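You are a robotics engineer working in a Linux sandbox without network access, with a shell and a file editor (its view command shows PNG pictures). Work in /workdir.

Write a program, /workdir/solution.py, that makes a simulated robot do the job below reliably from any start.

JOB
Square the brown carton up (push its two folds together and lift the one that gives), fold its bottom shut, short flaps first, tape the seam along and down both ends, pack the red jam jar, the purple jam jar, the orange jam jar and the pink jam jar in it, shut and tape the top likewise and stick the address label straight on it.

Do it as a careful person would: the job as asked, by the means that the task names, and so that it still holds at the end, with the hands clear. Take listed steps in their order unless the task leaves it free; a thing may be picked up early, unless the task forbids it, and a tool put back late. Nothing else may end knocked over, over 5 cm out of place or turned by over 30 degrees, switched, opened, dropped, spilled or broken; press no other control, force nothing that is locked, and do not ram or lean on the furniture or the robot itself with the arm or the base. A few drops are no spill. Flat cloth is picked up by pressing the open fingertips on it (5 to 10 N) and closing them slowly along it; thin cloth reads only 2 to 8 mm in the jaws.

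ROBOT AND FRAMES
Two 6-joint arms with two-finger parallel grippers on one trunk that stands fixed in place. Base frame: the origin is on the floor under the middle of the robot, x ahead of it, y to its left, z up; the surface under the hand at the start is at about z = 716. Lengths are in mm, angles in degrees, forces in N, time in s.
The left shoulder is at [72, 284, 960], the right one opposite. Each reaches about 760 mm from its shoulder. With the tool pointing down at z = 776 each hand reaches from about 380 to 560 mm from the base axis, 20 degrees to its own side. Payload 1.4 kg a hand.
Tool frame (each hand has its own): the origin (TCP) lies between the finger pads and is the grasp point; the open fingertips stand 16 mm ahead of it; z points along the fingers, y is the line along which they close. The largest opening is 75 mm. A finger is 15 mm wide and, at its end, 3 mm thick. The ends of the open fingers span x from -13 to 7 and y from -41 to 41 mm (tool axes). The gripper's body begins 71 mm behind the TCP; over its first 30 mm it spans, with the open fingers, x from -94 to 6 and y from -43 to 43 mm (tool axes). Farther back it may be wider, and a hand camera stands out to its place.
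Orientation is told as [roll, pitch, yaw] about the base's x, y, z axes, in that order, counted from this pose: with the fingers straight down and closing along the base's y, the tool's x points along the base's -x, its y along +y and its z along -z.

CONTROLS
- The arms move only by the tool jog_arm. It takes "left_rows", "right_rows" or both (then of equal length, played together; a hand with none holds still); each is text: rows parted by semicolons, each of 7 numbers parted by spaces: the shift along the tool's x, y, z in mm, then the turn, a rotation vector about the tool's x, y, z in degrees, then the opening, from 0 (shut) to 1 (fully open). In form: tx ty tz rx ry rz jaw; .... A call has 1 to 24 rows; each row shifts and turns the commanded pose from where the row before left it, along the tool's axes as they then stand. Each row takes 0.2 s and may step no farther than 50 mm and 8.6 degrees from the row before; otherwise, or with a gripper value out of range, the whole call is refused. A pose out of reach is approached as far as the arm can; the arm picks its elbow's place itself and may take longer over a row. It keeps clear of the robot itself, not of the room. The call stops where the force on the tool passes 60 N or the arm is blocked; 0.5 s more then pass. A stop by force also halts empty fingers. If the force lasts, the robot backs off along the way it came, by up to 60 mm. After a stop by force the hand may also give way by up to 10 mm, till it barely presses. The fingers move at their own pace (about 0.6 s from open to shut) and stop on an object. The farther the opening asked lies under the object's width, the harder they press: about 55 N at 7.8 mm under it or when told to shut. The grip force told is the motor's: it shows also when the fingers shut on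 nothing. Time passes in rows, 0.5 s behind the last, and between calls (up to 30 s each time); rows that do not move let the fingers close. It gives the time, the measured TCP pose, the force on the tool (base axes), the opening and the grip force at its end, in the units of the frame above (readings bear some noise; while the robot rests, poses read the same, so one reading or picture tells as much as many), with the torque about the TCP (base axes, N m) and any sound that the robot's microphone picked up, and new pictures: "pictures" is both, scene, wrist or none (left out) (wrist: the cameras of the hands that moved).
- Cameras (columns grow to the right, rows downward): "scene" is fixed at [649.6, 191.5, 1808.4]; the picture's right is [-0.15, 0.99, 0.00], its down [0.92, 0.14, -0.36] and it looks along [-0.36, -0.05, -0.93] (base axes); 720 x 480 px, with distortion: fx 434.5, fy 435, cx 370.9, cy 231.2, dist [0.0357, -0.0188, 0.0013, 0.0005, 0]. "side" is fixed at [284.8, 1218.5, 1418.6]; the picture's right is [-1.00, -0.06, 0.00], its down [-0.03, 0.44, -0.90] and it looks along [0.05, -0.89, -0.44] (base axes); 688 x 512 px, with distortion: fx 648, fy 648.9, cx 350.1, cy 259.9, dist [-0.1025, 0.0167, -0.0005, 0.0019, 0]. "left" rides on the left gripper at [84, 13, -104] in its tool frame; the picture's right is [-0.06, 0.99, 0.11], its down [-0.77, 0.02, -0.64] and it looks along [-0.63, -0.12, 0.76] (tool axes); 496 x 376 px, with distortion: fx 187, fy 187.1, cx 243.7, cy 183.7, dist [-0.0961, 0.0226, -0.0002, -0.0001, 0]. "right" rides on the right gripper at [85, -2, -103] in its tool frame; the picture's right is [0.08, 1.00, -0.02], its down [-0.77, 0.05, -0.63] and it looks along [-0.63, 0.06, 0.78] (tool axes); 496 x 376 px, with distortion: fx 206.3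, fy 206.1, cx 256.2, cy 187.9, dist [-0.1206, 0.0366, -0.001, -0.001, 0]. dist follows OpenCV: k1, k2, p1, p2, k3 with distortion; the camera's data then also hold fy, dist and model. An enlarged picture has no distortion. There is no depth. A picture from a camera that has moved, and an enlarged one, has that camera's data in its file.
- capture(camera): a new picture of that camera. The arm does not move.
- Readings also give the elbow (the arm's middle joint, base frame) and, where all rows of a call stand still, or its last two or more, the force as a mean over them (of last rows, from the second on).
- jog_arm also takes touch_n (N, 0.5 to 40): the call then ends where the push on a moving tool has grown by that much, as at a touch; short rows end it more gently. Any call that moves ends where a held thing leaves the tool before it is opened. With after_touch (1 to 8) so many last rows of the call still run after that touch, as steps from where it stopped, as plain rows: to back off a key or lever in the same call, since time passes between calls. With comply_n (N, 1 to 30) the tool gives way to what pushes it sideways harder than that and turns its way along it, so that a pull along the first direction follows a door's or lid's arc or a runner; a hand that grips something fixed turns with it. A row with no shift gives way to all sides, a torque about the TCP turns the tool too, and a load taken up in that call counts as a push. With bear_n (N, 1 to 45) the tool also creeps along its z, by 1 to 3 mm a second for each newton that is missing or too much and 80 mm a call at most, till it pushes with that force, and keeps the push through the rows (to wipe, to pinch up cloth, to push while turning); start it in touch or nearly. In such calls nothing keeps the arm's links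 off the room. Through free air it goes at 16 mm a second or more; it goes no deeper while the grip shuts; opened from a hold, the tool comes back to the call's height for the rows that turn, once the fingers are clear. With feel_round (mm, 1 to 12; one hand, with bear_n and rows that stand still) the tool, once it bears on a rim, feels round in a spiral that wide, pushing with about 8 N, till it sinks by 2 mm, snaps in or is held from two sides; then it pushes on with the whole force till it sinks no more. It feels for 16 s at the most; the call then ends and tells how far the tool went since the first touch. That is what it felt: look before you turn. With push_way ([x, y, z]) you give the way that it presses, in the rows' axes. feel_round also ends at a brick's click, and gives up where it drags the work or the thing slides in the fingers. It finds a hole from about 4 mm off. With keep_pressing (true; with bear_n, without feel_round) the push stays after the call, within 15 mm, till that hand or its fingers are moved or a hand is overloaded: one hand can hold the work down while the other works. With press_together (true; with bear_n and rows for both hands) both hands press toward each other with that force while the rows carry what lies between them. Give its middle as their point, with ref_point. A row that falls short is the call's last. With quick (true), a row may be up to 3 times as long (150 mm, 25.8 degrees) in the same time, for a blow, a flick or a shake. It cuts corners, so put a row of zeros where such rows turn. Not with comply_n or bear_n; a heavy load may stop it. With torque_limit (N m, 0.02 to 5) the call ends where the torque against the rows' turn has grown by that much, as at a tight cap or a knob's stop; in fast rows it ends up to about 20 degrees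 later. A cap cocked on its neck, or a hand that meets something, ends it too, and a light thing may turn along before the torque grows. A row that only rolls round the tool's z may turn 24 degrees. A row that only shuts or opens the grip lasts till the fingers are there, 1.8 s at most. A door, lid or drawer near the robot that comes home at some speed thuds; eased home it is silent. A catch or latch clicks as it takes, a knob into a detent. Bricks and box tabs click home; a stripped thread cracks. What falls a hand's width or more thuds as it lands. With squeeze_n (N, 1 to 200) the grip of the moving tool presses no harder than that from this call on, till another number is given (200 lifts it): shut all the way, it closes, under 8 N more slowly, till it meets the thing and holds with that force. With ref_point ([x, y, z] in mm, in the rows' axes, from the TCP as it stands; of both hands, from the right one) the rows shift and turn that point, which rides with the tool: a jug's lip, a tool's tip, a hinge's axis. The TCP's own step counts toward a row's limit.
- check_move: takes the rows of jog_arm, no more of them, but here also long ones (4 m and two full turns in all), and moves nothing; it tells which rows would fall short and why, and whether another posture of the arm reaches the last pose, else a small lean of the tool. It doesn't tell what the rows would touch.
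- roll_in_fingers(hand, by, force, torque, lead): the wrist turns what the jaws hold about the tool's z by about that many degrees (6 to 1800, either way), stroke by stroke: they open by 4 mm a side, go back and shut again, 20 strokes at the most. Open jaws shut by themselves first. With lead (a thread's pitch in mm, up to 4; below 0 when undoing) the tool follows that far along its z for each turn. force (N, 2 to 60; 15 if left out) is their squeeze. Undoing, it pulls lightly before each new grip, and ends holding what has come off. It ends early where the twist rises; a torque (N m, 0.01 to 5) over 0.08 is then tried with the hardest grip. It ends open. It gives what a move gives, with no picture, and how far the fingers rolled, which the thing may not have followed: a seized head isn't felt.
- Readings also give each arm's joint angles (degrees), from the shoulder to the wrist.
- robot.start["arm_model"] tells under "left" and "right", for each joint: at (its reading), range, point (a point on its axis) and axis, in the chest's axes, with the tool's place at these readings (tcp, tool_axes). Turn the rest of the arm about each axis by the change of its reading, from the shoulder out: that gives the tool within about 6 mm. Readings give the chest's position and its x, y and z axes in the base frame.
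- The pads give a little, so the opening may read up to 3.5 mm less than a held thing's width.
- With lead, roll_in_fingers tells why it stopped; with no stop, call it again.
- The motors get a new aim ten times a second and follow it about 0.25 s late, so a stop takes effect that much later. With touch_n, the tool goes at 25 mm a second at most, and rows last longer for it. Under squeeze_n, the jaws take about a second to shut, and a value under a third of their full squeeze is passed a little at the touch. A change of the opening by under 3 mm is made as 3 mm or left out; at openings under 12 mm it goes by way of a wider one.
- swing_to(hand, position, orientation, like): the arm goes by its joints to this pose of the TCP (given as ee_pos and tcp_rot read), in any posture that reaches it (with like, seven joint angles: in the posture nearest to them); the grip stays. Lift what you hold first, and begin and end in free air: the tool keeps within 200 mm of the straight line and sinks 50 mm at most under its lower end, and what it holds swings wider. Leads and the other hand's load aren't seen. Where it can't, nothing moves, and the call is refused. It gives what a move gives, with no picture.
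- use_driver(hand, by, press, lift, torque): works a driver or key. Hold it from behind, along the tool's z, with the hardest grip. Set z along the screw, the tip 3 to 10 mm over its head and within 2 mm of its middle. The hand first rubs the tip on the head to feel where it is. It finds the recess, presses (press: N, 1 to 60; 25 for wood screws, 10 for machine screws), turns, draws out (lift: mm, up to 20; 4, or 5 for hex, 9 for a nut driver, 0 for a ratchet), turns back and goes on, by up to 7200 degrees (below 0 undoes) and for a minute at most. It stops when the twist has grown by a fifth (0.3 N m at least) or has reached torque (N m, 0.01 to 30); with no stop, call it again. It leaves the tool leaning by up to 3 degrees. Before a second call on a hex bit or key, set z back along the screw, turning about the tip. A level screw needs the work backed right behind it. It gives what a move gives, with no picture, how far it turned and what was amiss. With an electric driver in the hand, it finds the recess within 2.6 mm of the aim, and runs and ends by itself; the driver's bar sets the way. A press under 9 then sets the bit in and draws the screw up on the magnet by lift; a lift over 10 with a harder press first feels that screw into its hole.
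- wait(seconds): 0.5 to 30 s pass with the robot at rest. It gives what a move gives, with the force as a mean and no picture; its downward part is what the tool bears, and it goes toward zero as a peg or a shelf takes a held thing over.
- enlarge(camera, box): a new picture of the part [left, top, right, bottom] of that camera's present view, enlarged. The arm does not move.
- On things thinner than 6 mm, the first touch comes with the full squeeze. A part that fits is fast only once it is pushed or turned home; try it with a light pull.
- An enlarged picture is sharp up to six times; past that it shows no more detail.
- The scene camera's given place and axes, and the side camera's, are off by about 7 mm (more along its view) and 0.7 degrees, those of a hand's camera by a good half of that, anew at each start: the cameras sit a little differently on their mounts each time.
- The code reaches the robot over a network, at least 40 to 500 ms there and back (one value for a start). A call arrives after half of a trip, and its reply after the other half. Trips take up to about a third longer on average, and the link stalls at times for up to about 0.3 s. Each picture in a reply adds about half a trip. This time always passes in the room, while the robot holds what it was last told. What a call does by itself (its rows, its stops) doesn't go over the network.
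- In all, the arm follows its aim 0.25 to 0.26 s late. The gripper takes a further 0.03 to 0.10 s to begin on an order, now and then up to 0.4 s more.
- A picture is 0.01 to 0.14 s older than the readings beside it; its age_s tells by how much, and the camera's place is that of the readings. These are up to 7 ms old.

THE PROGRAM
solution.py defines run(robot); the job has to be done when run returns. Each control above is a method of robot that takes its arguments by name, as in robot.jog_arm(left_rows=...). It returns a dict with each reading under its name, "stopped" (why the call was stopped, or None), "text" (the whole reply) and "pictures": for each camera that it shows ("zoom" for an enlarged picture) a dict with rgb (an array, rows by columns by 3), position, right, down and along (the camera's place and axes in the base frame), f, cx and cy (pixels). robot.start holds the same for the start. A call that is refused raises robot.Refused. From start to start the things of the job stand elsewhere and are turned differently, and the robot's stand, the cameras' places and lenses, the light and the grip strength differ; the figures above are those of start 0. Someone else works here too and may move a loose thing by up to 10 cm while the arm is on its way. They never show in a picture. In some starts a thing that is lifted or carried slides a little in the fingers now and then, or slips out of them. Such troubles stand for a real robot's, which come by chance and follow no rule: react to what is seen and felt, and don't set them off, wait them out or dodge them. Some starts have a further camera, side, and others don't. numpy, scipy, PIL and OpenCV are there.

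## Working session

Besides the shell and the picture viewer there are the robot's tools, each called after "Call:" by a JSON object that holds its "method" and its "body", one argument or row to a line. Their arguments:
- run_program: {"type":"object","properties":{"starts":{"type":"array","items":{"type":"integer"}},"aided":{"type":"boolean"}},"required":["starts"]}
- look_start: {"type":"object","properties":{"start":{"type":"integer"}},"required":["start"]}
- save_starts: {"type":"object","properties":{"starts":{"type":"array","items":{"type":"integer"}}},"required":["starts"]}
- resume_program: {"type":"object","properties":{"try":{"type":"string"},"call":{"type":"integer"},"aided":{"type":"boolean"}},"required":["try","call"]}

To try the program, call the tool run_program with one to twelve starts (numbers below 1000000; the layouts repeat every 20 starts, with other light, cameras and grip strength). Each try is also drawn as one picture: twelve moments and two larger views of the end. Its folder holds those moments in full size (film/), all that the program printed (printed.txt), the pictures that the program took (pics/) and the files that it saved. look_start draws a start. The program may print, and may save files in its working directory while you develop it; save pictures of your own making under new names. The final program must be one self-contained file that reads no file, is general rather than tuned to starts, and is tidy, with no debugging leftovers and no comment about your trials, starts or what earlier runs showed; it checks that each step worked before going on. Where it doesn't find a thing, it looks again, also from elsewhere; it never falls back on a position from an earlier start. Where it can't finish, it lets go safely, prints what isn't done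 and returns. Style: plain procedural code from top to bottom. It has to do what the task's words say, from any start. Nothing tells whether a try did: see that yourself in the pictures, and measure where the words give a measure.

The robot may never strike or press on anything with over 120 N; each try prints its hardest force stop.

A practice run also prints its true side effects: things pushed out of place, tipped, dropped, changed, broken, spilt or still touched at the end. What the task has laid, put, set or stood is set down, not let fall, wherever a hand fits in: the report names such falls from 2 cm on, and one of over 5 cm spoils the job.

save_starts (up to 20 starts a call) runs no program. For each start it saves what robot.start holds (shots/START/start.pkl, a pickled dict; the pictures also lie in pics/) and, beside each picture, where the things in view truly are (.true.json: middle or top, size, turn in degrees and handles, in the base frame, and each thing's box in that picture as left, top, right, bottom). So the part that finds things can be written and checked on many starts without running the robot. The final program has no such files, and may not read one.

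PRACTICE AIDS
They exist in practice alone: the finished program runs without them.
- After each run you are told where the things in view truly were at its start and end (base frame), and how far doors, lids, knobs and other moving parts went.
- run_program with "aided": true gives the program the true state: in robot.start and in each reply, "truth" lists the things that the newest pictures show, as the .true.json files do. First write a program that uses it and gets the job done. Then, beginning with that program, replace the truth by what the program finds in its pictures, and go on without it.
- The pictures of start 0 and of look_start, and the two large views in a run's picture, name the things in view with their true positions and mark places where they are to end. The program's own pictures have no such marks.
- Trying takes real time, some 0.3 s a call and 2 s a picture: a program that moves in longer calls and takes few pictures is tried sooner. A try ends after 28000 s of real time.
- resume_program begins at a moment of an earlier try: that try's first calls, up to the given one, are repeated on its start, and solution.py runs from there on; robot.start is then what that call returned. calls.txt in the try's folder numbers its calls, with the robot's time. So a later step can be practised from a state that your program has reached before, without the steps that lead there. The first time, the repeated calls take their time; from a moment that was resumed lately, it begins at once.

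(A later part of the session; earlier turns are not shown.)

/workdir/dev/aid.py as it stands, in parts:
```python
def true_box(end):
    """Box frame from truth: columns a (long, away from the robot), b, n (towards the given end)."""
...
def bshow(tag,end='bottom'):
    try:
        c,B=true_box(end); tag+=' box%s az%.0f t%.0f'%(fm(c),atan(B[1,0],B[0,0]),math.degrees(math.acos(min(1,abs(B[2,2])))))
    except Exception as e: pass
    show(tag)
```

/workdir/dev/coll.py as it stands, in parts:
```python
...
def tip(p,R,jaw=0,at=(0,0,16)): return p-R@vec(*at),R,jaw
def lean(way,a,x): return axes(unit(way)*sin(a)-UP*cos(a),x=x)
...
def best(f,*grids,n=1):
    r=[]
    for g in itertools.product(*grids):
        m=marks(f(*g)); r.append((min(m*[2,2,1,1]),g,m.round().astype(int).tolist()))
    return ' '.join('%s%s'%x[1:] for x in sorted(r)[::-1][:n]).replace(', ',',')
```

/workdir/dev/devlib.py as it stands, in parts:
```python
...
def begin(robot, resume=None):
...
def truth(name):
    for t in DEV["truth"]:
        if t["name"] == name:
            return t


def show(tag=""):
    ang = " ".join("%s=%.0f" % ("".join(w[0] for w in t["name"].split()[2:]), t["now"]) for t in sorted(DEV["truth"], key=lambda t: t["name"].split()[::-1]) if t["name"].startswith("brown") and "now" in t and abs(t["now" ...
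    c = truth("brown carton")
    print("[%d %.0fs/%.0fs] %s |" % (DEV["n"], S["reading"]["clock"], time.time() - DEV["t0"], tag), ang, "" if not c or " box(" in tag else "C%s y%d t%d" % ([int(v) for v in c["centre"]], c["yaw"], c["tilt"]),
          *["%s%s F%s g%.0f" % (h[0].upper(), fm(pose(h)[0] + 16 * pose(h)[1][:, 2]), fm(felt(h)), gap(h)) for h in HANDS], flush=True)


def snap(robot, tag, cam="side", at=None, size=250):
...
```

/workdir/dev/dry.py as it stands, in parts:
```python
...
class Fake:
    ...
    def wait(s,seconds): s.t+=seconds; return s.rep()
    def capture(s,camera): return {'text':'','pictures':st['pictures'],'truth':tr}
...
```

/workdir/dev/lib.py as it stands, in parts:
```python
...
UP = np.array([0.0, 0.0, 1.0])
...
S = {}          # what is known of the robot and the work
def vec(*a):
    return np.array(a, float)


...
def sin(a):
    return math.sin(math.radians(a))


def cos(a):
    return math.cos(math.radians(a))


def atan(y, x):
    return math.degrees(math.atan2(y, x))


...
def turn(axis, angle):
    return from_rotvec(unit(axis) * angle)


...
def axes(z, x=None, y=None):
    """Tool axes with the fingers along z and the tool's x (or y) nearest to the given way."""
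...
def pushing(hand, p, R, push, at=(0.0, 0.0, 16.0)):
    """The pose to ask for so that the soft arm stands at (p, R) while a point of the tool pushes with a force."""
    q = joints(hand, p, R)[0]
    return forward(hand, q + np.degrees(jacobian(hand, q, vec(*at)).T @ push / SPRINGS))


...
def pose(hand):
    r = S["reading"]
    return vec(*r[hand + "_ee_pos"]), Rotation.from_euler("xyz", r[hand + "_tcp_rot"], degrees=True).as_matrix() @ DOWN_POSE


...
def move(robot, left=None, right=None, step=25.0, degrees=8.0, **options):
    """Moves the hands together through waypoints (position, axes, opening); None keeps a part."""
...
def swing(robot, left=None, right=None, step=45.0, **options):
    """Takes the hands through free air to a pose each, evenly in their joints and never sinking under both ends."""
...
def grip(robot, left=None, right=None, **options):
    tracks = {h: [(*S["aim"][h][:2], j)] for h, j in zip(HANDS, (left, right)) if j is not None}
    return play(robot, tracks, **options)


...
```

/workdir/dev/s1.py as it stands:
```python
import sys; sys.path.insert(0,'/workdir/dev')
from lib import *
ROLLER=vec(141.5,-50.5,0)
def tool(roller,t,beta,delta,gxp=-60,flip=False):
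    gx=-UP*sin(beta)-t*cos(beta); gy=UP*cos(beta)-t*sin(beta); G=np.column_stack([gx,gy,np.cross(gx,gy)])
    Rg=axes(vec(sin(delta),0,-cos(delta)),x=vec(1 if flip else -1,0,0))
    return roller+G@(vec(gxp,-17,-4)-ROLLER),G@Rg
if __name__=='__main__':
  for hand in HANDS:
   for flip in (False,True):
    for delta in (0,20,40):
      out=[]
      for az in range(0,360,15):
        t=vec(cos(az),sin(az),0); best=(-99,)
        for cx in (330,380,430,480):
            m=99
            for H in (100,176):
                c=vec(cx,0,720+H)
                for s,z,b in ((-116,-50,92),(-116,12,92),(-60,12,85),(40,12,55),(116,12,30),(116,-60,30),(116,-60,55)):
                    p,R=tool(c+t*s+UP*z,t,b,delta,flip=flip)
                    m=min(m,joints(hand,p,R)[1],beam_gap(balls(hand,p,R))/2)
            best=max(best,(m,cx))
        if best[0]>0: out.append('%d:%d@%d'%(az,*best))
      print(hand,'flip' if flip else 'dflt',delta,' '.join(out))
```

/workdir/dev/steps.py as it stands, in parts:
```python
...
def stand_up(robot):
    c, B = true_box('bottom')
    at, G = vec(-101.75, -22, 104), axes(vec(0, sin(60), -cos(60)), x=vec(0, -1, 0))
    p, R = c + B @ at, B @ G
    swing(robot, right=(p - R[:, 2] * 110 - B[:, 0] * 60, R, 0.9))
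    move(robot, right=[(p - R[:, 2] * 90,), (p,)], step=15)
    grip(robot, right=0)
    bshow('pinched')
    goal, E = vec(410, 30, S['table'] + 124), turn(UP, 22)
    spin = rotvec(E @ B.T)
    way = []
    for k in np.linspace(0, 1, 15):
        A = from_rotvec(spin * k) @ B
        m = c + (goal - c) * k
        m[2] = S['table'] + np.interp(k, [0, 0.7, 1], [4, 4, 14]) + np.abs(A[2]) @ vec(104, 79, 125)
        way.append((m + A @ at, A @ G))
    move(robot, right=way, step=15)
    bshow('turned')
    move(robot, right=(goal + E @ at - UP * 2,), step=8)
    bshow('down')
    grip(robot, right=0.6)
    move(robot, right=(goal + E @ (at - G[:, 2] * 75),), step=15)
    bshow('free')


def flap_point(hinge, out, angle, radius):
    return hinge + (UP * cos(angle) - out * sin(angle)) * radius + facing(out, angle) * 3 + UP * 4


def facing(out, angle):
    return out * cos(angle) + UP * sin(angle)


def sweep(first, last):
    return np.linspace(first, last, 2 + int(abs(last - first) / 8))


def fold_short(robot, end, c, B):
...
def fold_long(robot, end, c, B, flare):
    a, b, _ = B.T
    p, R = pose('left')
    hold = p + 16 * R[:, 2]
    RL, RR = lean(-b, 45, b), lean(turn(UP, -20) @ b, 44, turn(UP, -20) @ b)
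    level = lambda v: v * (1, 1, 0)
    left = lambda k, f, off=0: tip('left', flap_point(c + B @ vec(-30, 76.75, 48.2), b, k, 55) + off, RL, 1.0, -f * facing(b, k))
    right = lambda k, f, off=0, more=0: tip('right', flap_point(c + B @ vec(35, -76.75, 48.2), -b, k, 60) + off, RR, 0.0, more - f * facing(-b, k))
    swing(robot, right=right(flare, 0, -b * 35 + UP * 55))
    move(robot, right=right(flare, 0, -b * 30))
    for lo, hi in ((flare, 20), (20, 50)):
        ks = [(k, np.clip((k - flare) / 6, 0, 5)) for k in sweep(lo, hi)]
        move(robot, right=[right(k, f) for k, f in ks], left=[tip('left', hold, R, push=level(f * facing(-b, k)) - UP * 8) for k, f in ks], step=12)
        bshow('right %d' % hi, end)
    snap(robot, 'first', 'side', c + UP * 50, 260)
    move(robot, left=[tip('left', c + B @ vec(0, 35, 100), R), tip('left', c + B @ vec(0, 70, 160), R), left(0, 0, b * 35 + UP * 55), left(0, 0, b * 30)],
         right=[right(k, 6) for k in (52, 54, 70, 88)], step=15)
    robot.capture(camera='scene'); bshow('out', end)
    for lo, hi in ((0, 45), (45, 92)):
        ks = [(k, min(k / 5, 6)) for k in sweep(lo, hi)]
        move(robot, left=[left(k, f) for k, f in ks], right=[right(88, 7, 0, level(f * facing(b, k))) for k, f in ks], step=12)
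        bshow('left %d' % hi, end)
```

Call:
{"method": "resume_program", "body": {
  "try": "027_start8",
  "call": 54,
  "aided": true
}}

```text
start 8: the program ran to its end; ended at 255 s after 21 calls; force stops 0; side effects: jam carton back bottom is still touched; jam carton front bottom is still touched; picture: runs/029_start8/film.png
truly, at the start (base frame, mm): brown carton middle [490.0, 56.0, 728.0], turned -92.0 degrees; jam jar middle [404.0, -410.0, 764.0], turned 81.0 degrees; brown carton inside top [448.0, 58.0, 805.0], turned -92.0 degrees; jam jar middle [425.0, -314.0, 764.0], turned 14.0 degrees; jam jar middle [522.0, -363.0, 764.0], turned -23.0 degrees; jam jar middle [469.0, -422.0, 764.0], turned -18.0 degrees; address label middle [417.0, 453.0, 802.0], turned -76.0 degrees; hand towel middle [326.0, -770.0, 887.0], its own corners [[190.0, -1007.0, 887.0], [488.0, -983.0, 887.0], [457.0, -541.0, 887.0], [159.0, -565.0, 887.0]], 100% lying open; soap bar drawer middle [352.0, -704.0, 782.0], slid to 0.0 (shut 0.0, open 270.0); label feeder middle [442.0, 459.0, 764.0], turned -76.0 degrees; red tape gun middle [457.0, 305.0, 755.0], turned -5.0 degrees; jar tray middle [469.0, -369.0, 733.0], turned -112.0 degrees; brown carton left bottom flap middle [408.0, 84.0, 735.0], turned to 0.0 degrees (shut 90.0, open 0.0)
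truly, at the end (base frame, mm): brown carton middle [348.0, 136.0, 850.0], turned -136.0 degrees; jam jar middle [404.0, -410.0, 764.0], turned 81.0 degrees; brown carton inside top [401.0, 81.0, 893.0], turned -136.0 degrees; jam jar middle [425.0, -314.0, 764.0], turned 14.0 degrees; jam jar middle [522.0, -363.0, 764.0], turned -23.0 degrees; jam jar middle [469.0, -422.0, 764.0], turned -18.0 degrees; address label middle [417.0, 453.0, 802.0], turned -76.0 degrees; brown carton back bottom flap middle [422.0, 48.0, 899.0], turned to 90.1 degrees (shut 90.0, open 0.0); brown carton right bottom flap middle [353.0, 33.0, 895.0], turned to 89.8 degrees (shut 90.0, open 0.0); brown carton front bottom flap middle [374.0, 109.0, 899.0], turned to 90.1 degrees (shut 90.0, open 0.0); brown carton left bottom flap middle [443.0, 123.0, 895.0], turned to 89.8 degrees (shut 90.0, open 0.0); brown carton back wall middle [449.0, 21.0, 850.0], turned to 92.6 degrees (shut 90.0, open 0.0); brown carton right wall middle [324.0, 8.0, 850.0], turned to 87.4 degrees (shut 90.0, open 0.0); brown carton left wall middle [472.0, 149.0, 850.0], turned to 87.4 degrees (shut 90.0, open 0.0); brown carton back top flap middle [448.0, 21.0, 764.0], turned to 1.7 degrees (shut 90.0, open 0.0); brown carton right top flap middle [324.0, 8.0, 768.0], turned to 0.1 degrees (shut 90.0, open 0.0)
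truly, parts that move: soap bar drawer slides from 0 (shut) to 270 (open) mm: 0 at the start, 0 to 0 on the way, 0 at the end; brown carton left bottom flap turns from 90 (shut) to 0 (open) degrees: 0 at the start, 0 to 89.8 on the way, 89.8 at the end; brown carton front bottom flap turns from 90 (shut) to 0 (open) degrees: -0 at the start, -6.3 to 90.1 on the way, 90.1 at the end; brown carton right wall turns from 90 (shut) to 0 (open) degrees: 135 at the start, 71.5 to 135 on the way, 87.4 at the end; brown carton right bottom flap turns from 90 (shut) to 0 (open) degrees: -1.2 at the start, -1.5 to 95.3 on the way, 89.8 at the end; brown carton right top flap turns from 90 (shut) to 0 (open) degrees: 0.1 at the start, 0.1 to 0.1 on the way, 0.1 at the end; brown carton back wall turns from 90 (shut) to 0 (open) degrees: 45 at the start, 45 to 108.5 on the way, 92.6 at the end; brown carton front top flap turns from 90 (shut) to 0 (open) degrees: 0 at the start, -1.1 to 2.6 on the way, 2.5 at the end
[58 220s/185s] short 45 box(392,66,850) az44 t0 | bbf=-27 fbf=-4 lbf=37 rbf=47 bw=99 lw=81 rw=81  L(390,104,946) F(-3,-3,-5) g75 R(358,20,931) F(2,2,-4) g0
[59 222s/189s] short 75 box(392,64,850) az43 t0 | bbf=-27 fbf=-6 lbf=57 rbf=78 bw=97 lw=83 rw=83  L(379,90,928) F(-1,-3,-9) g75 R(368,29,901) F(0,1,-7) g0
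[60 224s/192s] short 96 box(394,61,850) az42 t0 | bbf=-27 fbf=-4 lbf=76 rbf=81 bw=93 lw=87 rw=87  L(378,82,907) F(1,-1,-9) g75 R(366,30,898) F(-0,0,-6) g0
[62 231s/202s] one hand box(393,62,850) az42 t0 | bbf=-27 fbf=-4 lbf=81 rbf=85 bw=93 lw=87 rw=87  L(377,83,901) F(1,0,-10) g75 R(315,-4,1009) F(-1,-1,1) g0
[68 243s/223s] right 20 box(401,75,850) az43 t0 | bbf=28 fbf=-3 lbf=87 rbf=95 bw=92 lw=88 rw=88  L(382,91,893) F(1,-4,-4) g75 R(453,47,961) F(-1,3,-2) g0
[69 245s/226s] right 50 box(400,76,850) az44 t0 | bbf=48 fbf=-2 lbf=87 rbf=95 ftf=2 bw=92 lw=88 rw=88  L(381,92,893) F(-0,-3,-4) g75 R(439,61,946) F(-1,4,-4) g0
[72 249s/235s] out box(398,79,850) az43 t0 | bbf=90 lbf=90 rbf=90 bw=93 lw=87 rw=87  L(296,125,959) F(1,-1,-2) g75 R(429,73,910) F(1,2,-6) g0
[73 252s/240s] left 45 box(398,79,850) az44 t0 | bbf=90 fbf=42 lbf=90 rbf=90 bw=93 lw=87 rw=87  L(342,77,940) F(3,-4,-5) g75 R(427,73,910) F(-2,4,-7) g0
[74 254s/243s] left 92 box(398,78,850) az44 t0 | bbf=90 fbf=90 lbf=90 rbf=90 bw=93 lw=87 rw=87  L(353,63,898) F(0,-0,-5) g75 R(429,71,909) F(1,2,-7) g0
```

```bash
cd /workdir && ./v 3 520
```

```text
(no output)
```

View /workdir/out/a.png

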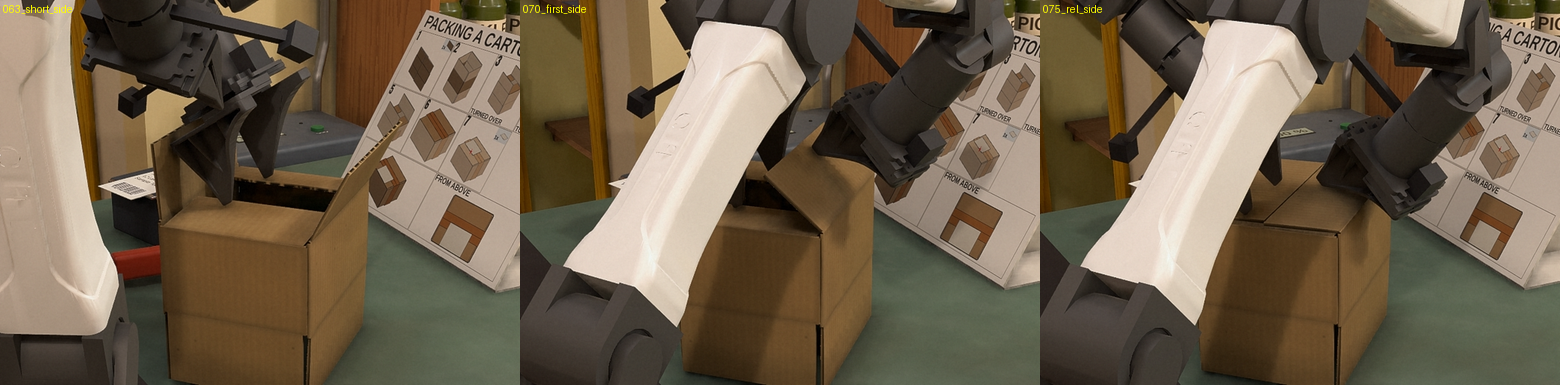

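```bash
cd /workdir && cat > dev/s5.py <<'E'
from coll import *
from s1 import tool
for az in (10,22,35,50):
  a=vec(cos(az),sin(az),0); b=np.cross(UP,a)
  for x,y in ((380,-60),(410,-30),(410,40),(440,20),(400,100)):
    cs=[vec(x,y,720+H) for H in (100,175)]
    def gun(d): return [((*tool(c+a*s+UP*z,a,be,d,-44,True),.3),None) for c in cs for s,z,be in ((-130,-50,98),(-116,12,92),(-40,12,88),(40,12,55),(116,12,30),(116,-60,30),(116,-60,55))]
    def gund(d): return [((*tool(c+a*s+UP*z,a,be,d,-60,False),.3),None) for c in cs for s,z,be in ((-130,-50,98),(-116,12,92),(-40,12,88),(40,12,55),(116,12,30),(116,-60,30),(116,-60,55))]
    def hold(L,ph,sx): 
        w=turn(UP,ph)@a; return [((*tool(c-a*50+UP*12,a,88,10,-44,True),.3),tip(c+a*50,lean(w,L,w*sx),1)) for c in cs]
    print(az,x,y,'G',best(gun,(-10,0,10,20)),'D',best(gund,(0,20,40,60)),'H',best(hold,(30,40,50),(45,55,65),(1,)),best(hold,(20,30,40),(45,55,65),(-1,)))
E
cd dev; python3 s5.py
```

```text
10 380 -60 G (0,)[-4,99,-3,99] D (0,)[-60,99,-25,99] H (30,65,1)[43,-11,99,66] (30,65,-1)[43,46,99,44]
10 410 -30 G (-10,)[-19,99,15,99] D (0,)[-60,99,-13,99] H (30,65,1)[44,-14,99,67] (40,65,-1)[44,56,99,43]
10 410 40 G (0,)[-17,99,27,99] D (0,)[-60,99,-13,99] H (30,65,1)[35,-23,99,71] (40,65,-1)[35,56,99,47]
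10 440 20 G (-10,)[-25,99,13,99] D (0,)[-60,99,-12,99] H (30,65,1)[36,-18,99,69] (40,65,-1)[36,51,99,45]
10 400 100 G (0,)[-6,99,17,99] D (0,)[-60,99,-13,99] H (30,65,1)[24,-29,99,75] (40,65,-1)[24,52,99,51]
22 380 -60 G (0,)[13,99,-15,99] D (20,)[-60,99,3,99] H (40,65,1)[43,3,85,73] (40,65,-1)[43,49,85,42]
22 410 -30 G (0,)[12,99,15,99] D (0,)[-60,99,-13,99] H (40,65,1)[42,0,99,76] (40,65,-1)[42,46,99,42]
22 410 40 G (0,)[8,99,15,99] D (0,)[-60,99,-13,99] H (30,65,1)[34,-9,99,66] (40,65,-1)[34,46,99,42]
22 440 20 G (0,)[10,99,45,99] D (0,)[-60,99,-13,99] H (30,65,1)[41,-5,99,65] (40,65,-1)[41,40,99,42]
22 400 100 G (0,)[-3,99,5,99] D (0,)[-60,99,-13,99] H (30,65,1)[28,-16,99,68] (40,65,-1)[28,40,99,44]
35 380 -60 G (-10,)[-3,99,-6,99] D (0,)[-60,99,-19,99] H (50,65,1)[45,21,71,64] (40,65,-1)[45,37,71,29]
35 410 -30 G (0,)[16,99,11,99] D (0,)[-60,99,-13,99] H (50,65,1)[44,16,97,70] (40,65,-1)[44,33,97,26]
35 410 40 G (0,)[11,99,11,99] D (0,)[-60,99,-13,99] H (40,65,1)[33,5,97,70] (40,65,-1)[33,32,97,29]
35 440 20 G (10,)[22,99,31,99] D (0,)[-60,99,-13,99] H (40,65,1)[41,10,99,65] (40,65,-1)[41,23,99,21]
35 400 100 G (0,)[6,99,1,99] D (0,)[-60,99,-13,99] H (30,65,1)[26,-2,88,63] (40,65,-1)[26,21,88,34]
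50 380 -60 G (0,)[7,99,-9,99] D (20,)[-53,99,3,99] H (50,65,1)[52,22,63,39] (40,55,-1)[52,33,63,11]
50 410 -30 G (0,)[12,99,21,99] D (20,)[-56,99,21,99] H (50,55,1)[49,22,88,44] (40,55,-1)[49,28,88,7]
50 410 40 G (0,)[13,99,21,99] D (20,)[-57,99,21,99] H (50,65,1)[37,21,88,57] (40,55,-1)[37,26,88,6]
50 440 20 G (10,)[32,99,38,99] D (20,)[-59,99,48,99] H (50,55,1)[44,15,99,53] (40,55,-1)[44,17,99,0]
50 400 100 G (0,)[11,99,11,99] D (0,)[-60,99,-13,99] H (50,65,1)[28,16,79,73] (40,45,-1)[28,31,79,3]
```

```bash
cd /workdir && python3 - <<'E'
s=open('/workdir/dev/steps.py').read()
s=s.replace('''    move(robot, right=(goal + E @ at - UP * 2,), step=8)
''','''    robot.capture(camera='scene')
    c, B = true_box('bottom')
    T = turn(UP, 42 - atan(B[1, 0], B[0, 0]))
    p, R = pose('right')
    p, R = goal + T @ (p - c), T @ R
    move(robot, right=[(pose('right')[0] + UP * 25,), (p + UP * 25, R), (p + UP * 4, R)], step=12)
''').replace("(goal + E @ (at - G[:, 2] * 75),)","(p - R[:, 2] * 75 + UP * 8,)").replace("vec(410, 30, S['table'] + 124)","vec(435, 0, S['table'] + 124)")
s+='''    w = turn(UP, 55) @ a
    RH = lean(w, 48, w)
    p, R = pose('right')
    here = p + 16 * R[:, 2]
    side = np.sign(RH[:, 1] @ a)
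    move(robot, left=left(92, 8), right=tip('right', here, RH, 0.0, -UP * 7))
    for jaw in (0.33, 0.66, 1.0):
        move(robot, right=tip('right', here, turn(w, 6) @ RH, jaw, -UP * 7, (0, side * jaw * 38, 16)), step=7)
    move(robot, right=tip('right', here - RH[:, 1] * side * 38, RH, 1.0, -UP * 16))
    bshow('straddle', end)
    move(robot, left=left(90, 0, UP * 70 + b * 60))
    bshow('held', end)


ROLLER = vec(141.5, -50.5, 0)


def true_gun():
    t = truth('red tape gun')
    return vec(*t['centre']) - UP * 5, turn(UP, t['yaw'])


def turn_gun(robot, spot, yaw):
    g, G = true_gun()
    at, A = vec(-66, -17, -2), axes(vec(sin(10), 0, -cos(10)), x=vec(-1, 0, 0))
    swing(robot, left=(g + G @ at + UP * 80, G @ A, 0.7))
    move(robot, left=(g + G @ at,), step=15)
    grip(robot, left=0)
    E = turn(UP, yaw)
    p = vec(*spot, g[2]) + E @ at
    move(robot, left=[(g + G @ at + UP * 30,), (p + UP * 30, E @ A), (p,)], step=12, degrees=6)
    grip(robot, left=0.7)
    move(robot, left=(p + UP * 80,))


def take_gun(robot):
    robot.capture(camera='left')
    g, G = true_gun()
    at, A = vec(-44, -17, -3), axes(vec(sin(8), 0, -cos(8)), x=vec(1, 0, 0))
    swing(robot, left=(g + G @ at + UP * 80, G @ A, 0.7))
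    move(robot, left=(g + G @ at,), step=15)
    grip(robot, left=0)
    S['roller'], S['Rg'] = A.T @ (ROLLER - at), A
    move(robot, left=(g + G @ at + UP * 240,), step=20)


def gun_at(roller, t, beta, push=(0, 0, 0)):
    gx, gy = -UP * sin(beta) - t * cos(beta), UP * cos(beta) - t * sin(beta)
    R = np.column_stack([gx, gy, np.cross(gx, gy)]) @ S['Rg']
    return pushing('left', *pushing('left', roller - R @ S['roller'], R, UP * 4, (60, 0, 0)), vec(*push), S['roller'])
'''
open('/workdir/dev/steps.py','w').write(s)
E
cat > dev/e11.py <<'E'
def run(robot):
    robot=begin(robot,('027_start8',46))
    robot.capture(camera='scene')
    stand_up(robot)
    robot.capture(camera='scene')
    c,B=true_box('bottom')
    fold_short(robot,'bottom',c,turn(UP,-3)@B)
    robot.capture(camera='scene')
    c,B=true_box('bottom')
    fold_long(robot,'bottom',c,B,-27)
    c,B=true_box('bottom')
    turn_gun(robot,(435,265),58)
    take_gun(robot)
    swing(robot,left=gun_at(c+B@vec(-140,0,90),B[:,0],95),step=25)
    snap(robot,'gun','side',c+UP*120,300)
    snap(robot,'gun','right')
    snap(robot,'gun','scene',c+UP*50,260); bshow('gun')
E
./mk dev/aid.py dev/steps.py dev/e11.py
```

```text
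(no output)
```

Call:
{"method": "resume_program", "body": {
  "try": "027_start8",
  "call": 46,
  "aided": true
}}

```text
start 8: the program crashed; ended at 262 s after 34 calls; force stops 0; side effects: jam carton back bottom is still touched; picture: runs/030_start8/film.png
truly, at the start (base frame, mm): brown carton middle [490.0, 56.0, 728.0], turned -92.0 degrees; jam jar middle [404.0, -410.0, 764.0], turned 81.0 degrees; brown carton inside top [448.0, 58.0, 805.0], turned -92.0 degrees; jam jar middle [425.0, -314.0, 764.0], turned 14.0 degrees; jam jar middle [522.0, -363.0, 764.0], turned -23.0 degrees; jam jar middle [469.0, -422.0, 764.0], turned -18.0 degrees; address label middle [417.0, 453.0, 802.0], turned -76.0 degrees; hand towel middle [326.0, -770.0, 887.0], its own corners [[190.0, -1007.0, 887.0], [488.0, -983.0, 887.0], [457.0, -541.0, 887.0], [159.0, -565.0, 887.0]], 100% lying open; soap bar drawer middle [352.0, -704.0, 782.0], slid to 0.0 (shut 0.0, open 270.0); label feeder middle [442.0, 459.0, 764.0], turned -76.0 degrees; red tape gun middle [457.0, 305.0, 755.0], turned -5.0 degrees; jar tray middle [469.0, -369.0, 733.0], turned -112.0 degrees; brown carton left bottom flap middle [408.0, 84.0, 735.0], turned to 0.0 degrees (shut 90.0, open 0.0)
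truly, at the end (base frame, mm): brown carton middle [339.0, 52.0, 850.0], turned -140.0 degrees; jam jar middle [404.0, -410.0, 764.0], turned 81.0 degrees; brown carton inside top [389.0, -7.0, 892.0], turned -140.0 degrees; jam jar middle [425.0, -314.0, 764.0], turned 14.0 degrees; jam jar middle [522.0, -363.0, 764.0], turned -23.0 degrees; jam jar middle [469.0, -422.0, 764.0], turned -18.0 degrees; address label middle [417.0, 453.0, 802.0], turned -76.0 degrees; brown carton back bottom flap middle [408.0, -40.0, 899.0], turned to 89.9 degrees (shut 90.0, open 0.0); brown carton left bottom flap middle [434.0, 34.0, 895.0], turned to 89.7 degrees (shut 90.0, open 0.0); brown carton front bottom flap middle [358.0, 29.0, 922.0], turned to 52.1 degrees (shut 90.0, open 0.0); brown carton back wall middle [433.0, -70.0, 850.0], turned to 92.6 degrees (shut 90.0, open 0.0); brown carton left wall middle [464.0, 57.0, 850.0], turned to 87.4 degrees (shut 90.0, open 0.0); brown carton right bottom flap middle [338.0, -51.0, 895.0], turned to 89.7 degrees (shut 90.0, open 0.0); brown carton right wall middle [308.0, -75.0, 850.0], turned to 87.4 degrees (shut 90.0, open 0.0); brown carton back top flap middle [435.0, -72.0, 764.0], turned to -4.0 degrees (shut 90.0, open 0.0); brown carton left top flap middle [464.0, 57.0, 768.0], turned to 0.0 degrees (shut 90.0, open 0.0)
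truly, parts that move: soap bar drawer slides from 0 (shut) to 270 (open) mm: 0 at the start, 0 to 0 on the way, 0 at the end; brown carton left bottom flap turns from 90 (shut) to 0 (open) degrees: 0 at the start, 0 to 90 on the way, 89.7 at the end; brown carton front bottom flap turns from 90 (shut) to 0 (open) degrees: -0 at the start, -4.2 to 90.3 on the way, 52.1 at the end; brown carton right wall turns from 90 (shut) to 0 (open) degrees: 135 at the start, 74.4 to 135 on the way, 87.4 at the end; brown carton right bottom flap turns from 90 (shut) to 0 (open) degrees: -1.2 at the start, -4.3 to 93.2 on the way, 89.7 at the end; brown carton right top flap turns from 90 (shut) to 0 (open) degrees: 0.1 at the start, 0.1 to 0.1 on the way, 0.1 at the end; brown carton back wall turns from 90 (shut) to 0 (open) degrees: 45 at the start, 45 to 105.6 on the way, 92.6 at the end; brown carton front top flap turns from 90 (shut) to 0 (open) degrees: 0 at the start, -0.7 to 6.6 on the way, 6.6 at the end
ree box(412,2,850) az41 t0 | bbf=-27 bw=104 lw=76 rw=76  L(333,382,963) F(-0,-0,1) g0 R(364,-75,983) F(-1,-1,2) g45
[59 220s/190s] short 45 box(415,-6,850) az46 t0 | bbf=-27 fbf=-2 lbf=41 rbf=51 bw=96 lw=84 rw=84  L(411,31,944) F(-3,-3,-4) g75 R(387,-52,930) F(-0,1,-3) g0
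[60 222s/195s] short 75 box(415,-8,850) az45 t0 | bbf=-27 fbf=-4 lbf=61 rbf=81 bw=95 lw=85 rw=85  L(401,19,924) F(-1,-2,-7) g75 R(397,-44,898) F(-1,-0,-5) g0
[61 224s/197s] short 96 box(416,-9,850) az45 t0 | bbf=-27 fbf=-3 lbf=78 rbf=83 bw=93 lw=87 rw=87  L(400,13,905) F(1,-1,-8) g75 R(396,-43,896) F(-2,-1,-4) g0
[63 231s/208s] one hand box(416,-9,850) az44 t0 | bbf=-27 fbf=-3 lbf=82 rbf=86 bw=93 lw=87 rw=87  L(399,13,900) F(1,-0,-10) g75 R(346,-80,1008) F(-3,-1,2) g0
[68 242s/227s] right 20 box(416,-8,850) az45 t0 | bbf=27 fbf=-2 lbf=87 rbf=91 bw=93 lw=87 rw=87  L(399,12,895) F(2,-2,-6) g75 R(481,-26,960) F(-4,3,-2) g0
   !! ARMS call 69 4 / 5 8
[69 244s/230s] right 50 box(414,-6,850) az45 t0 | bbf=50 lbf=88 rbf=93 bw=92 lw=88 rw=88  L(398,14,893) F(2,-2,-6) g75 R(465,-9,945) F(-3,3,-4) g0
[72 249s/239s] out box(413,-4,850) az45 t0 | bbf=90 lbf=90 rbf=90 btf=3 bw=93 lw=87 rw=87  L(316,50,960) F(1,-1,-2) g75 R(456,1,911) F(-1,1,-7) g0
[73 252s/244s] left 45 box(414,-5,850) az45 t0 | bbf=90 fbf=38 lbf=90 rbf=90 btf=3 bw=93 lw=87 rw=87  L(363,4,940) F(4,-4,-5) g75 R(455,1,911) F(-4,4,-8) g0
[74 254s/247s] left 92 box(414,-6,850) az45 t0 | bbf=90 fbf=90 lbf=90 rbf=90 btf=3 ftf=3 bw=93 lw=87 rw=87  L(377,-10,898) F(-0,0,-5) g75 R(456,0,911) F(-2,1,-7) g0
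[79 260s/257s] straddle box(387,-10,850) az40 t0 | bbf=90 fbf=90 lbf=90 rbf=90 btf=-3 ftf=7 bw=93 lw=87 rw=87  L(374,-12,896) F(-0,1,-7) g75 R(440,-11,906) F(-3,2,-13) g74
[80 262s/260s] held box(386,-9,850) az40 t0 | bbf=90 fbf=52 lbf=90 rbf=90 btf=-4 bw=93 lw=87 rw=87  L(340,29,973) F(-1,1,1) g75 R(440,-10,905) F(-3,1,-13) g74
Traceback (most recent call last):
  File "solution.py", line 550, in run
    turn_gun(robot,(435,265),58)
    ~~~~~~~~^^^^^^^^^^^^^^^^^^^^
  File "solution.py", line 512, in turn_gun
    g, G = true_gun()
           ~~~~~~~~^^
  File "solution.py", line 508, in true_gun
    return vec(*t['centre']) - UP * 5, turn(UP, t['yaw'])
                ~^^^^^^^^^^
TypeError: 'NoneType' object is not subscriptable
```

```bash
cd /workdir && head -5 runs/030_start8/printed.txt | cut -c1-170; python3 - <<'E'
s=open('/workdir/dev/steps.py').read()
i=s.index("    p, R = pose('right')\n    here"); j=s.index("    bshow('straddle'")
s=s[:i]+'''    outer = (0, np.sign(RH[:, 1] @ a) * 39, 16)
    span = lambda k, f, off=0: tip('right', flap_point(c + B @ vec(78, -76.75, 48.2), -b, k, 58) + off, RH, 1.0, -f * facing(-b, k), outer)
    move(robot, left=left(92, 9), right=right(90, 7))
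    robot.wait(seconds=6)
    move(robot, right=[right(k, 0) for k in (75, 60, 45)] + [span(45, 0, UP * 15), span(45, 0, UP * 8)], step=12)
    move(robot, right=[span(k, (k - 45) / 8) for k in sweep(50, 90)] + [tip('right', c + B @ vec(46, 3, 54), RH, 1.0, -UP * 16)], step=12)
'''+s[j:]
s=s.replace("B @ vec(-30, 76.75, 48.2), b, k, 55) + off, RL, 1.0","B @ vec(-30, 76.75, 48.2), b, k, 55) + off, RL, 0.0")
s=s.replace("    g, G = true_gun()\n    at, A = vec(-66","    g, G = vec(457, 305, 750), turn(UP, -5)\n    at, A = vec(-66")
open('/workdir/dev/steps.py','w').write(s)
E
cat > dev/e11.py <<'E'
def run(robot):
    robot=begin(robot,('030_start8',63))
    robot.capture(camera='scene')
    c,B=true_box('bottom')
    fold_long(robot,'bottom',c,B,-27)
    c,B=true_box('bottom')
    turn_gun(robot,(435,265),58)
    take_gun(robot)
    swing(robot,left=gun_at(c+B@vec(-140,0,90),B[:,0],95),step=25)
    snap(robot,'gun','side',c+UP*120,300)
    snap(robot,'gun','right')
    snap(robot,'gun','scene',c+UP*50,260); bshow('gun')
E
./mk dev/aid.py dev/steps.py dev/e11.py; python3 dev/dry.py | head
```

```text
[50 203s/163s] pinched box(497,82,805) az81 t90 | bbf=-27 bw=92 lw=88 rw=88  L(333,382,963) F(-0,-0,1) g0 R(385,-8,815) F(1,0,-1) g3
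[51 208s/172s] turned box(414,36,852) az37 t1 | bbf=-27 bw=106 lw=74 rw=74  L(333,382,963) F(-0,-0,1) g0 R(345,-46,961) F(0,1,-0) g3
   !! LIMIT call 53 right 7 / 10 [379.1 -99.9 992.1] [  13.9   32.    71.8   97.3   33.1 -114.7] -9.3
   [53] right hand out of reach, approached as far as the arm can: row 7 (row 7: joint 4 at its end (1 is at the shoulder); short by 10.0 
[53 210s/178s] down box(421,8,864) az40 t5 | bbf=-27 rbf=-4 bw=105 lw=75 rw=75  L(333,382,963) F(-0,-0,1) g0 R(360,-73,982) F(-0,-0,1) g3
   !! ARMS call 69 4 / 5 8
   !! LIMIT call 87 left 14 / 15 [411.7 291.9 827. ] [  -0.5   12.9  129.8   29.3   90.6 -175.5] -57.5
   !! LIMIT call 88 left 5 / 6 [411.7 291.9 747. ] [  -0.5   27.7  134.4    9.9   90.6 -175.5] -57.5
   !! LIMIT call 90 left 0 / 13 [411.7 291.9 765.5] [  -0.5   23.9  133.9   14.2   90.6 -175.5] -57.5
   !! LIMIT call 91 left 0 / 32 [420.5 276.  990.2] [  -2.7    0.6  104.4   64.5   89.8 -170. ] -52.0
dry time 75
```

Call:
{"method": "resume_program", "body": {
  "try": "030_start8",
  "call": 63,
  "aided": true
}}

```text
start 8: the program ran to its end; ended at 300 s after 31 calls; force stops 0; side effects: jam carton front bottom is still touched; jam carton back bottom is still touched; picture: runs/031_start8/film.png
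truly, at the start (base frame, mm): brown carton middle [490.0, 56.0, 728.0], turned -92.0 degrees; jam jar middle [404.0, -410.0, 764.0], turned 81.0 degrees; brown carton inside top [448.0, 58.0, 805.0], turned -92.0 degrees; jam jar middle [425.0, -314.0, 764.0], turned 14.0 degrees; jam jar middle [522.0, -363.0, 764.0], turned -23.0 degrees; jam jar middle [469.0, -422.0, 764.0], turned -18.0 degrees; address label middle [417.0, 453.0, 802.0], turned -76.0 degrees; hand towel middle [326.0, -770.0, 887.0], its own corners [[190.0, -1007.0, 887.0], [488.0, -983.0, 887.0], [457.0, -541.0, 887.0], [159.0, -565.0, 887.0]], 100% lying open; soap bar drawer middle [352.0, -704.0, 782.0], slid to 0.0 (shut 0.0, open 270.0); label feeder middle [442.0, 459.0, 764.0], turned -76.0 degrees; red tape gun middle [457.0, 305.0, 755.0], turned -5.0 degrees; jar tray middle [469.0, -369.0, 733.0], turned -112.0 degrees; brown carton left bottom flap middle [408.0, 84.0, 735.0], turned to 0.0 degrees (shut 90.0, open 0.0)
truly, at the end (base frame, mm): brown carton middle [340.0, 42.0, 850.0], turned -132.0 degrees; jam jar middle [404.0, -410.0, 764.0], turned 81.0 degrees; brown carton inside top [397.0, -10.0, 893.0], turned -132.0 degrees; jam jar middle [425.0, -314.0, 764.0], turned 14.0 degrees; jam jar middle [522.0, -363.0, 764.0], turned -23.0 degrees; jam jar middle [469.0, -422.0, 764.0], turned -18.0 degrees; address label middle [417.0, 453.0, 802.0], turned -76.0 degrees; brown carton left bottom flap middle [444.0, 39.0, 895.0], turned to 89.7 degrees (shut 90.0, open 0.0); brown carton back bottom flap middle [430.0, -31.0, 899.0], turned to 90.0 degrees (shut 90.0, open 0.0); brown carton front bottom flap middle [369.0, 16.0, 902.0], turned to 85.3 degrees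 (shut 90.0, open 0.0); brown carton left wall middle [468.0, 68.0, 850.0], turned to 92.4 degrees (shut 90.0, open 0.0); brown carton back wall middle [459.0, -56.0, 850.0], turned to 87.6 degrees (shut 90.0, open 0.0); brown carton right bottom flap middle [356.0, -53.0, 895.0], turned to 89.7 degrees (shut 90.0, open 0.0); brown carton left top flap middle [468.0, 68.0, 768.0], turned to -0.0 degrees (shut 90.0, open 0.0); brown carton right wall middle [332.0, -83.0, 850.0], turned to 92.4 degrees (shut 90.0, open 0.0); brown carton back top flap middle [458.0, -56.0, 764.0], turned to 0.9 degrees (shut 90.0, open 0.0)
truly, parts that move: soap bar drawer slides from 0 (shut) to 270 (open) mm: 0 at the start, 0 to 0 on the way, 0 at the end; brown carton left bottom flap turns from 90 (shut) to 0 (open) degrees: 0 at the start, 0 to 90 on the way, 89.7 at the end; brown carton right wall turns from 90 (shut) to 0 (open) degrees: 90.8 at the start, 74.4 to 92.4 on the way, 92.4 at the end; brown carton right bottom flap turns from 90 (shut) to 0 (open) degrees: -1.2 at the start, -4.3 to 93.2 on the way, 89.7 at the end; brown carton right top flap turns from 90 (shut) to 0 (open) degrees: 0.1 at the start, 0.1 to 0.1 on the way, 0.1 at the end; brown carton back wall turns from 90 (shut) to 0 (open) degrees: 89.2 at the start, 87.6 to 105.6 on the way, 87.6 at the end; brown carton back bottom flap turns from 90 (shut) to 0 (open) degrees: -27.4 at the start, -27.4 to 90.3 on the way, 90 at the end; brown carton front bottom flap turns from 90 (shut) to 0 (open) degrees: -0 at the start, -4.2 to 90.3 on the way, 85.3 at the end
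[68 242s/70s] right 20 box(415,-8,850) az45 t0 | bbf=26 fbf=-2 lbf=88 rbf=93 bw=93 lw=87 rw=87  L(399,12,894) F(2,-2,-6) g75 R(480,-25,960) F(-4,3,-2) g0
   !! ARMS call 69 4 / 5 8
[69 244s/73s] right 50 box(414,-7,850) az45 t0 | bbf=49 lbf=88 rbf=93 bw=92 lw=88 rw=88  L(398,14,893) F(2,-1,-6) g75 R(465,-10,945) F(-3,3,-4) g0
[72 249s/82s] out box(413,-4,850) az45 t0 | bbf=90 lbf=90 rbf=90 bw=93 lw=87 rw=87  L(318,49,960) F(0,-1,-1) g0 R(455,1,911) F(-1,1,-7) g0
[73 252s/86s] left 45 box(413,-4,850) az45 t0 | bbf=90 fbf=41 lbf=90 rbf=90 bw=93 lw=87 rw=87  L(364,3,939) F(3,-3,-4) g0 R(454,2,911) F(-4,4,-8) g0
[74 254s/90s] left 92 box(413,-4,850) az45 t0 | bbf=90 fbf=85 lbf=90 rbf=90 btf=2 ftf=3 bw=93 lw=87 rw=87  L(379,-10,900) F(-0,0,-6) g0 R(455,0,911) F(-1,1,-8) g0
[78 269s/113s] straddle box(410,-2,850) az45 t0 | bbf=90 fbf=90 lbf=90 rbf=90 ftf=5 bw=93 lw=87 rw=87  L(375,-7,895) F(-1,-0,-8) g0 R(458,17,909) F(-1,7,-16) g75
[79 270s/116s] held box(410,-1,850) az45 t0 | bbf=90 fbf=84 lbf=90 rbf=90 bw=93 lw=87 rw=87  L(337,30,973) F(-1,1,1) g0 R(458,18,909) F(-1,6,-16) g75
   [91] left hand out of reach, approached as far as the arm can: row 20 (row 20: the arm would meet the other arm; short by 13.0 mm and 4
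[94 299s/166s] gun box(400,-7,850) az48 t0 | bbf=90 fbf=85 lbf=90 rbf=90 bw=88 lw=92 rw=92  L(332,-123,1125) F(1,-1,-0) g0 R(456,17,909) F(-1,7,-16) g75
```

```bash
cd /workdir && ./v 3 560 gun
```

```text
(no output)
```

View /workdir/out/a.png

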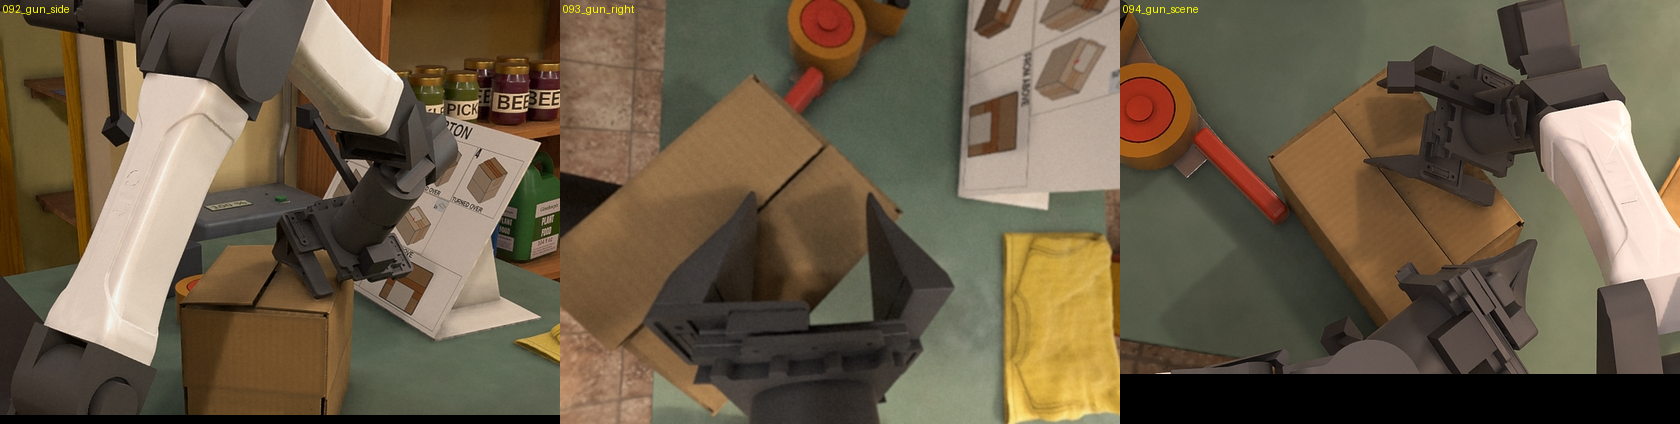

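```bash
cd /workdir && cat > dev/tl.py <<'E'
import sys,json,glob
r=sys.argv[1]; lo,hi=int(sys.argv[2]),int(sys.argv[3]); names=sys.argv[4:]
for l in open(glob.glob(f'/workdir/runs/{r}*')[0]+'/truth.jsonl'):
    d=json.loads(l)
    if lo<=d['n']<=hi:
        r=d['r']
        print(d['n'],*['%s%s g%.0f F%s'%(h[0],[round(v) for v in r[h+'_ee_pos']],r[h+'_finger_gap'],[round(v) for v in r[h+'_ft_force']]) for h in('left','right') if h+'_ee_pos' in r],*[(t['name'][-8:],[round(v) for v in t['centre']],t.get('yaw'),t.get('tilt'),t.get('now')) for t in d['truth'] if t['name'] in names])
E
python3 dev/tl.py 031 79 91 'red tape gun' 'brown carton'
```

```text
79 l[329, 38, 984] g0 F[1, 0, 0] r[459, 7, 921] g75 F[3, 2, 25] ('n carton', [358, 56, 850], -135.0, 90, None)
80 l[388, 294, 833] g52 F[-2, 0, 1] r[458, 7, 921] g75 F[3, 1, 24] ('n carton', [358, 56, 850], -135.0, 90, None) ('tape gun', [457, 305, 755], -5.0, 0, None)
81 l[391, 294, 750] g52 F[-3, 0, 3] r[459, 7, 921] g75 F[3, 2, 25] ('n carton', [358, 56, 850], -135.0, 90, None) ('tape gun', [457, 305, 755], -5.0, 0, None)
82 l[391, 294, 751] g22 F[1, 0, 3] r[459, 7, 921] g75 F[2, 1, 24] ('n carton', [358, 56, 850], -135.0, 90, None) ('tape gun', [458, 303, 756], -8.0, 1, None)
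83 l[412, 200, 753] g22 F[-1, -1, 2] r[459, 7, 921] g75 F[2, 1, 24] ('n carton', [358, 56, 850], -135.0, 90, None) ('tape gun', [433, 260, 757], 55.0, 2, None)
84 l[412, 201, 751] g53 F[0, 0, 1] r[459, 7, 921] g75 F[2, 0, 25] ('n carton', [358, 56, 850], -135.0, 90, None) ('tape gun', [434, 259, 755], 55.0, 0, None)
85 l[414, 200, 826] g53 F[-1, 0, -1] r[459, 7, 921] g75 F[4, 0, 25] ('n carton', [358, 56, 850], -135.0, 90, None) ('tape gun', [434, 259, 755], 55.0, 0, None)
86 ('n carton', [358, 56, 850], -135.0, 90, None) ('tape gun', [434, 259, 755], 55.0, 0, None)
87 l[439, 231, 839] g53 F[4, 6, 4] r[457, 6, 921] g75 F[2, 2, 25] ('n carton', [341, 43, 850], -132.0, 90, None) ('tape gun', [434, 259, 755], 55.0, 0, None)
88 l[446, 229, 787] g53 F[-2, 2, 16] r[457, 6, 920] g75 F[2, 1, 25] ('n carton', [341, 42, 850], -132.0, 90, None) ('tape gun', [438, 260, 755], 55.0, 0, None)
89 l[442, 233, 785] g0 F[-2, 3, 13] r[457, 6, 920] g75 F[3, 1, 26] ('n carton', [340, 42, 850], -132.0, 90, None) ('tape gun', [454, 250, 755], 57.0, 0, None)
90 l[422, 216, 985] g0 F[0, 0, -1] r[457, 6, 920] g75 F[2, 2, 26] ('n carton', [340, 42, 850], -132.0, 90, None)
91 l[320, -112, 1128] g0 F[0, 0, -1] r[457, 6, 920] g75 F[2, 1, 26] ('n carton', [340, 42, 850], -132.0, 90, None)
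```

```bash
cd /workdir && cat > dev/e11.py <<'E'
def run(robot):
    robot=begin(robot,('031_start8',79))
    c,B=true_box('bottom')
    turn_gun(robot,(362,275),-70)
    take_gun(robot)
    show('taken')
    move(robot,left=(vec(340,250,1080),))
    swing(robot,left=gun_at(c+B@vec(-140,150,110),B[:,0],95),step=25)
    move(robot,left=gun_at(c+B@vec(-135,0,80),B[:,0],92),step=15)
    snap(robot,'gun','side',c+UP*120,300)
    snap(robot,'gun','right')
    snap(robot,'gun','scene',c+UP*50,260); bshow('gun')
E
./mk dev/aid.py dev/steps.py dev/e11.py; python3 dev/dry.py | head
```

```text
   !! LIMIT call 87 left 29 / 30 [411.7 291.9 827. ] [  -0.5   12.9  129.8   29.3   90.6 -175.5] -57.5
   !! LIMIT call 89 left 5 / 6 [411.7 291.9 747. ] [  -0.5   27.7  134.4    9.9   90.6 -175.5] -57.5
   !! LIMIT call 91 left 0 / 13 [411.7 291.9 765.5] [  -0.5   23.9  133.9   14.2   90.6 -175.5] -57.5
   !! LIMIT call 92 left 1 / 5 [ 383.   275.1 1024.2] [  -4.2   -5.   101.3   75.8   90.1 -179.3] -61.3
   !! LIMIT call 93 left 0 / 28 [ 347.2  243.4 1081.8] [-14.5 -10.9  93.7  86.5  87.4 167.1] -49.1
dry time 41
```

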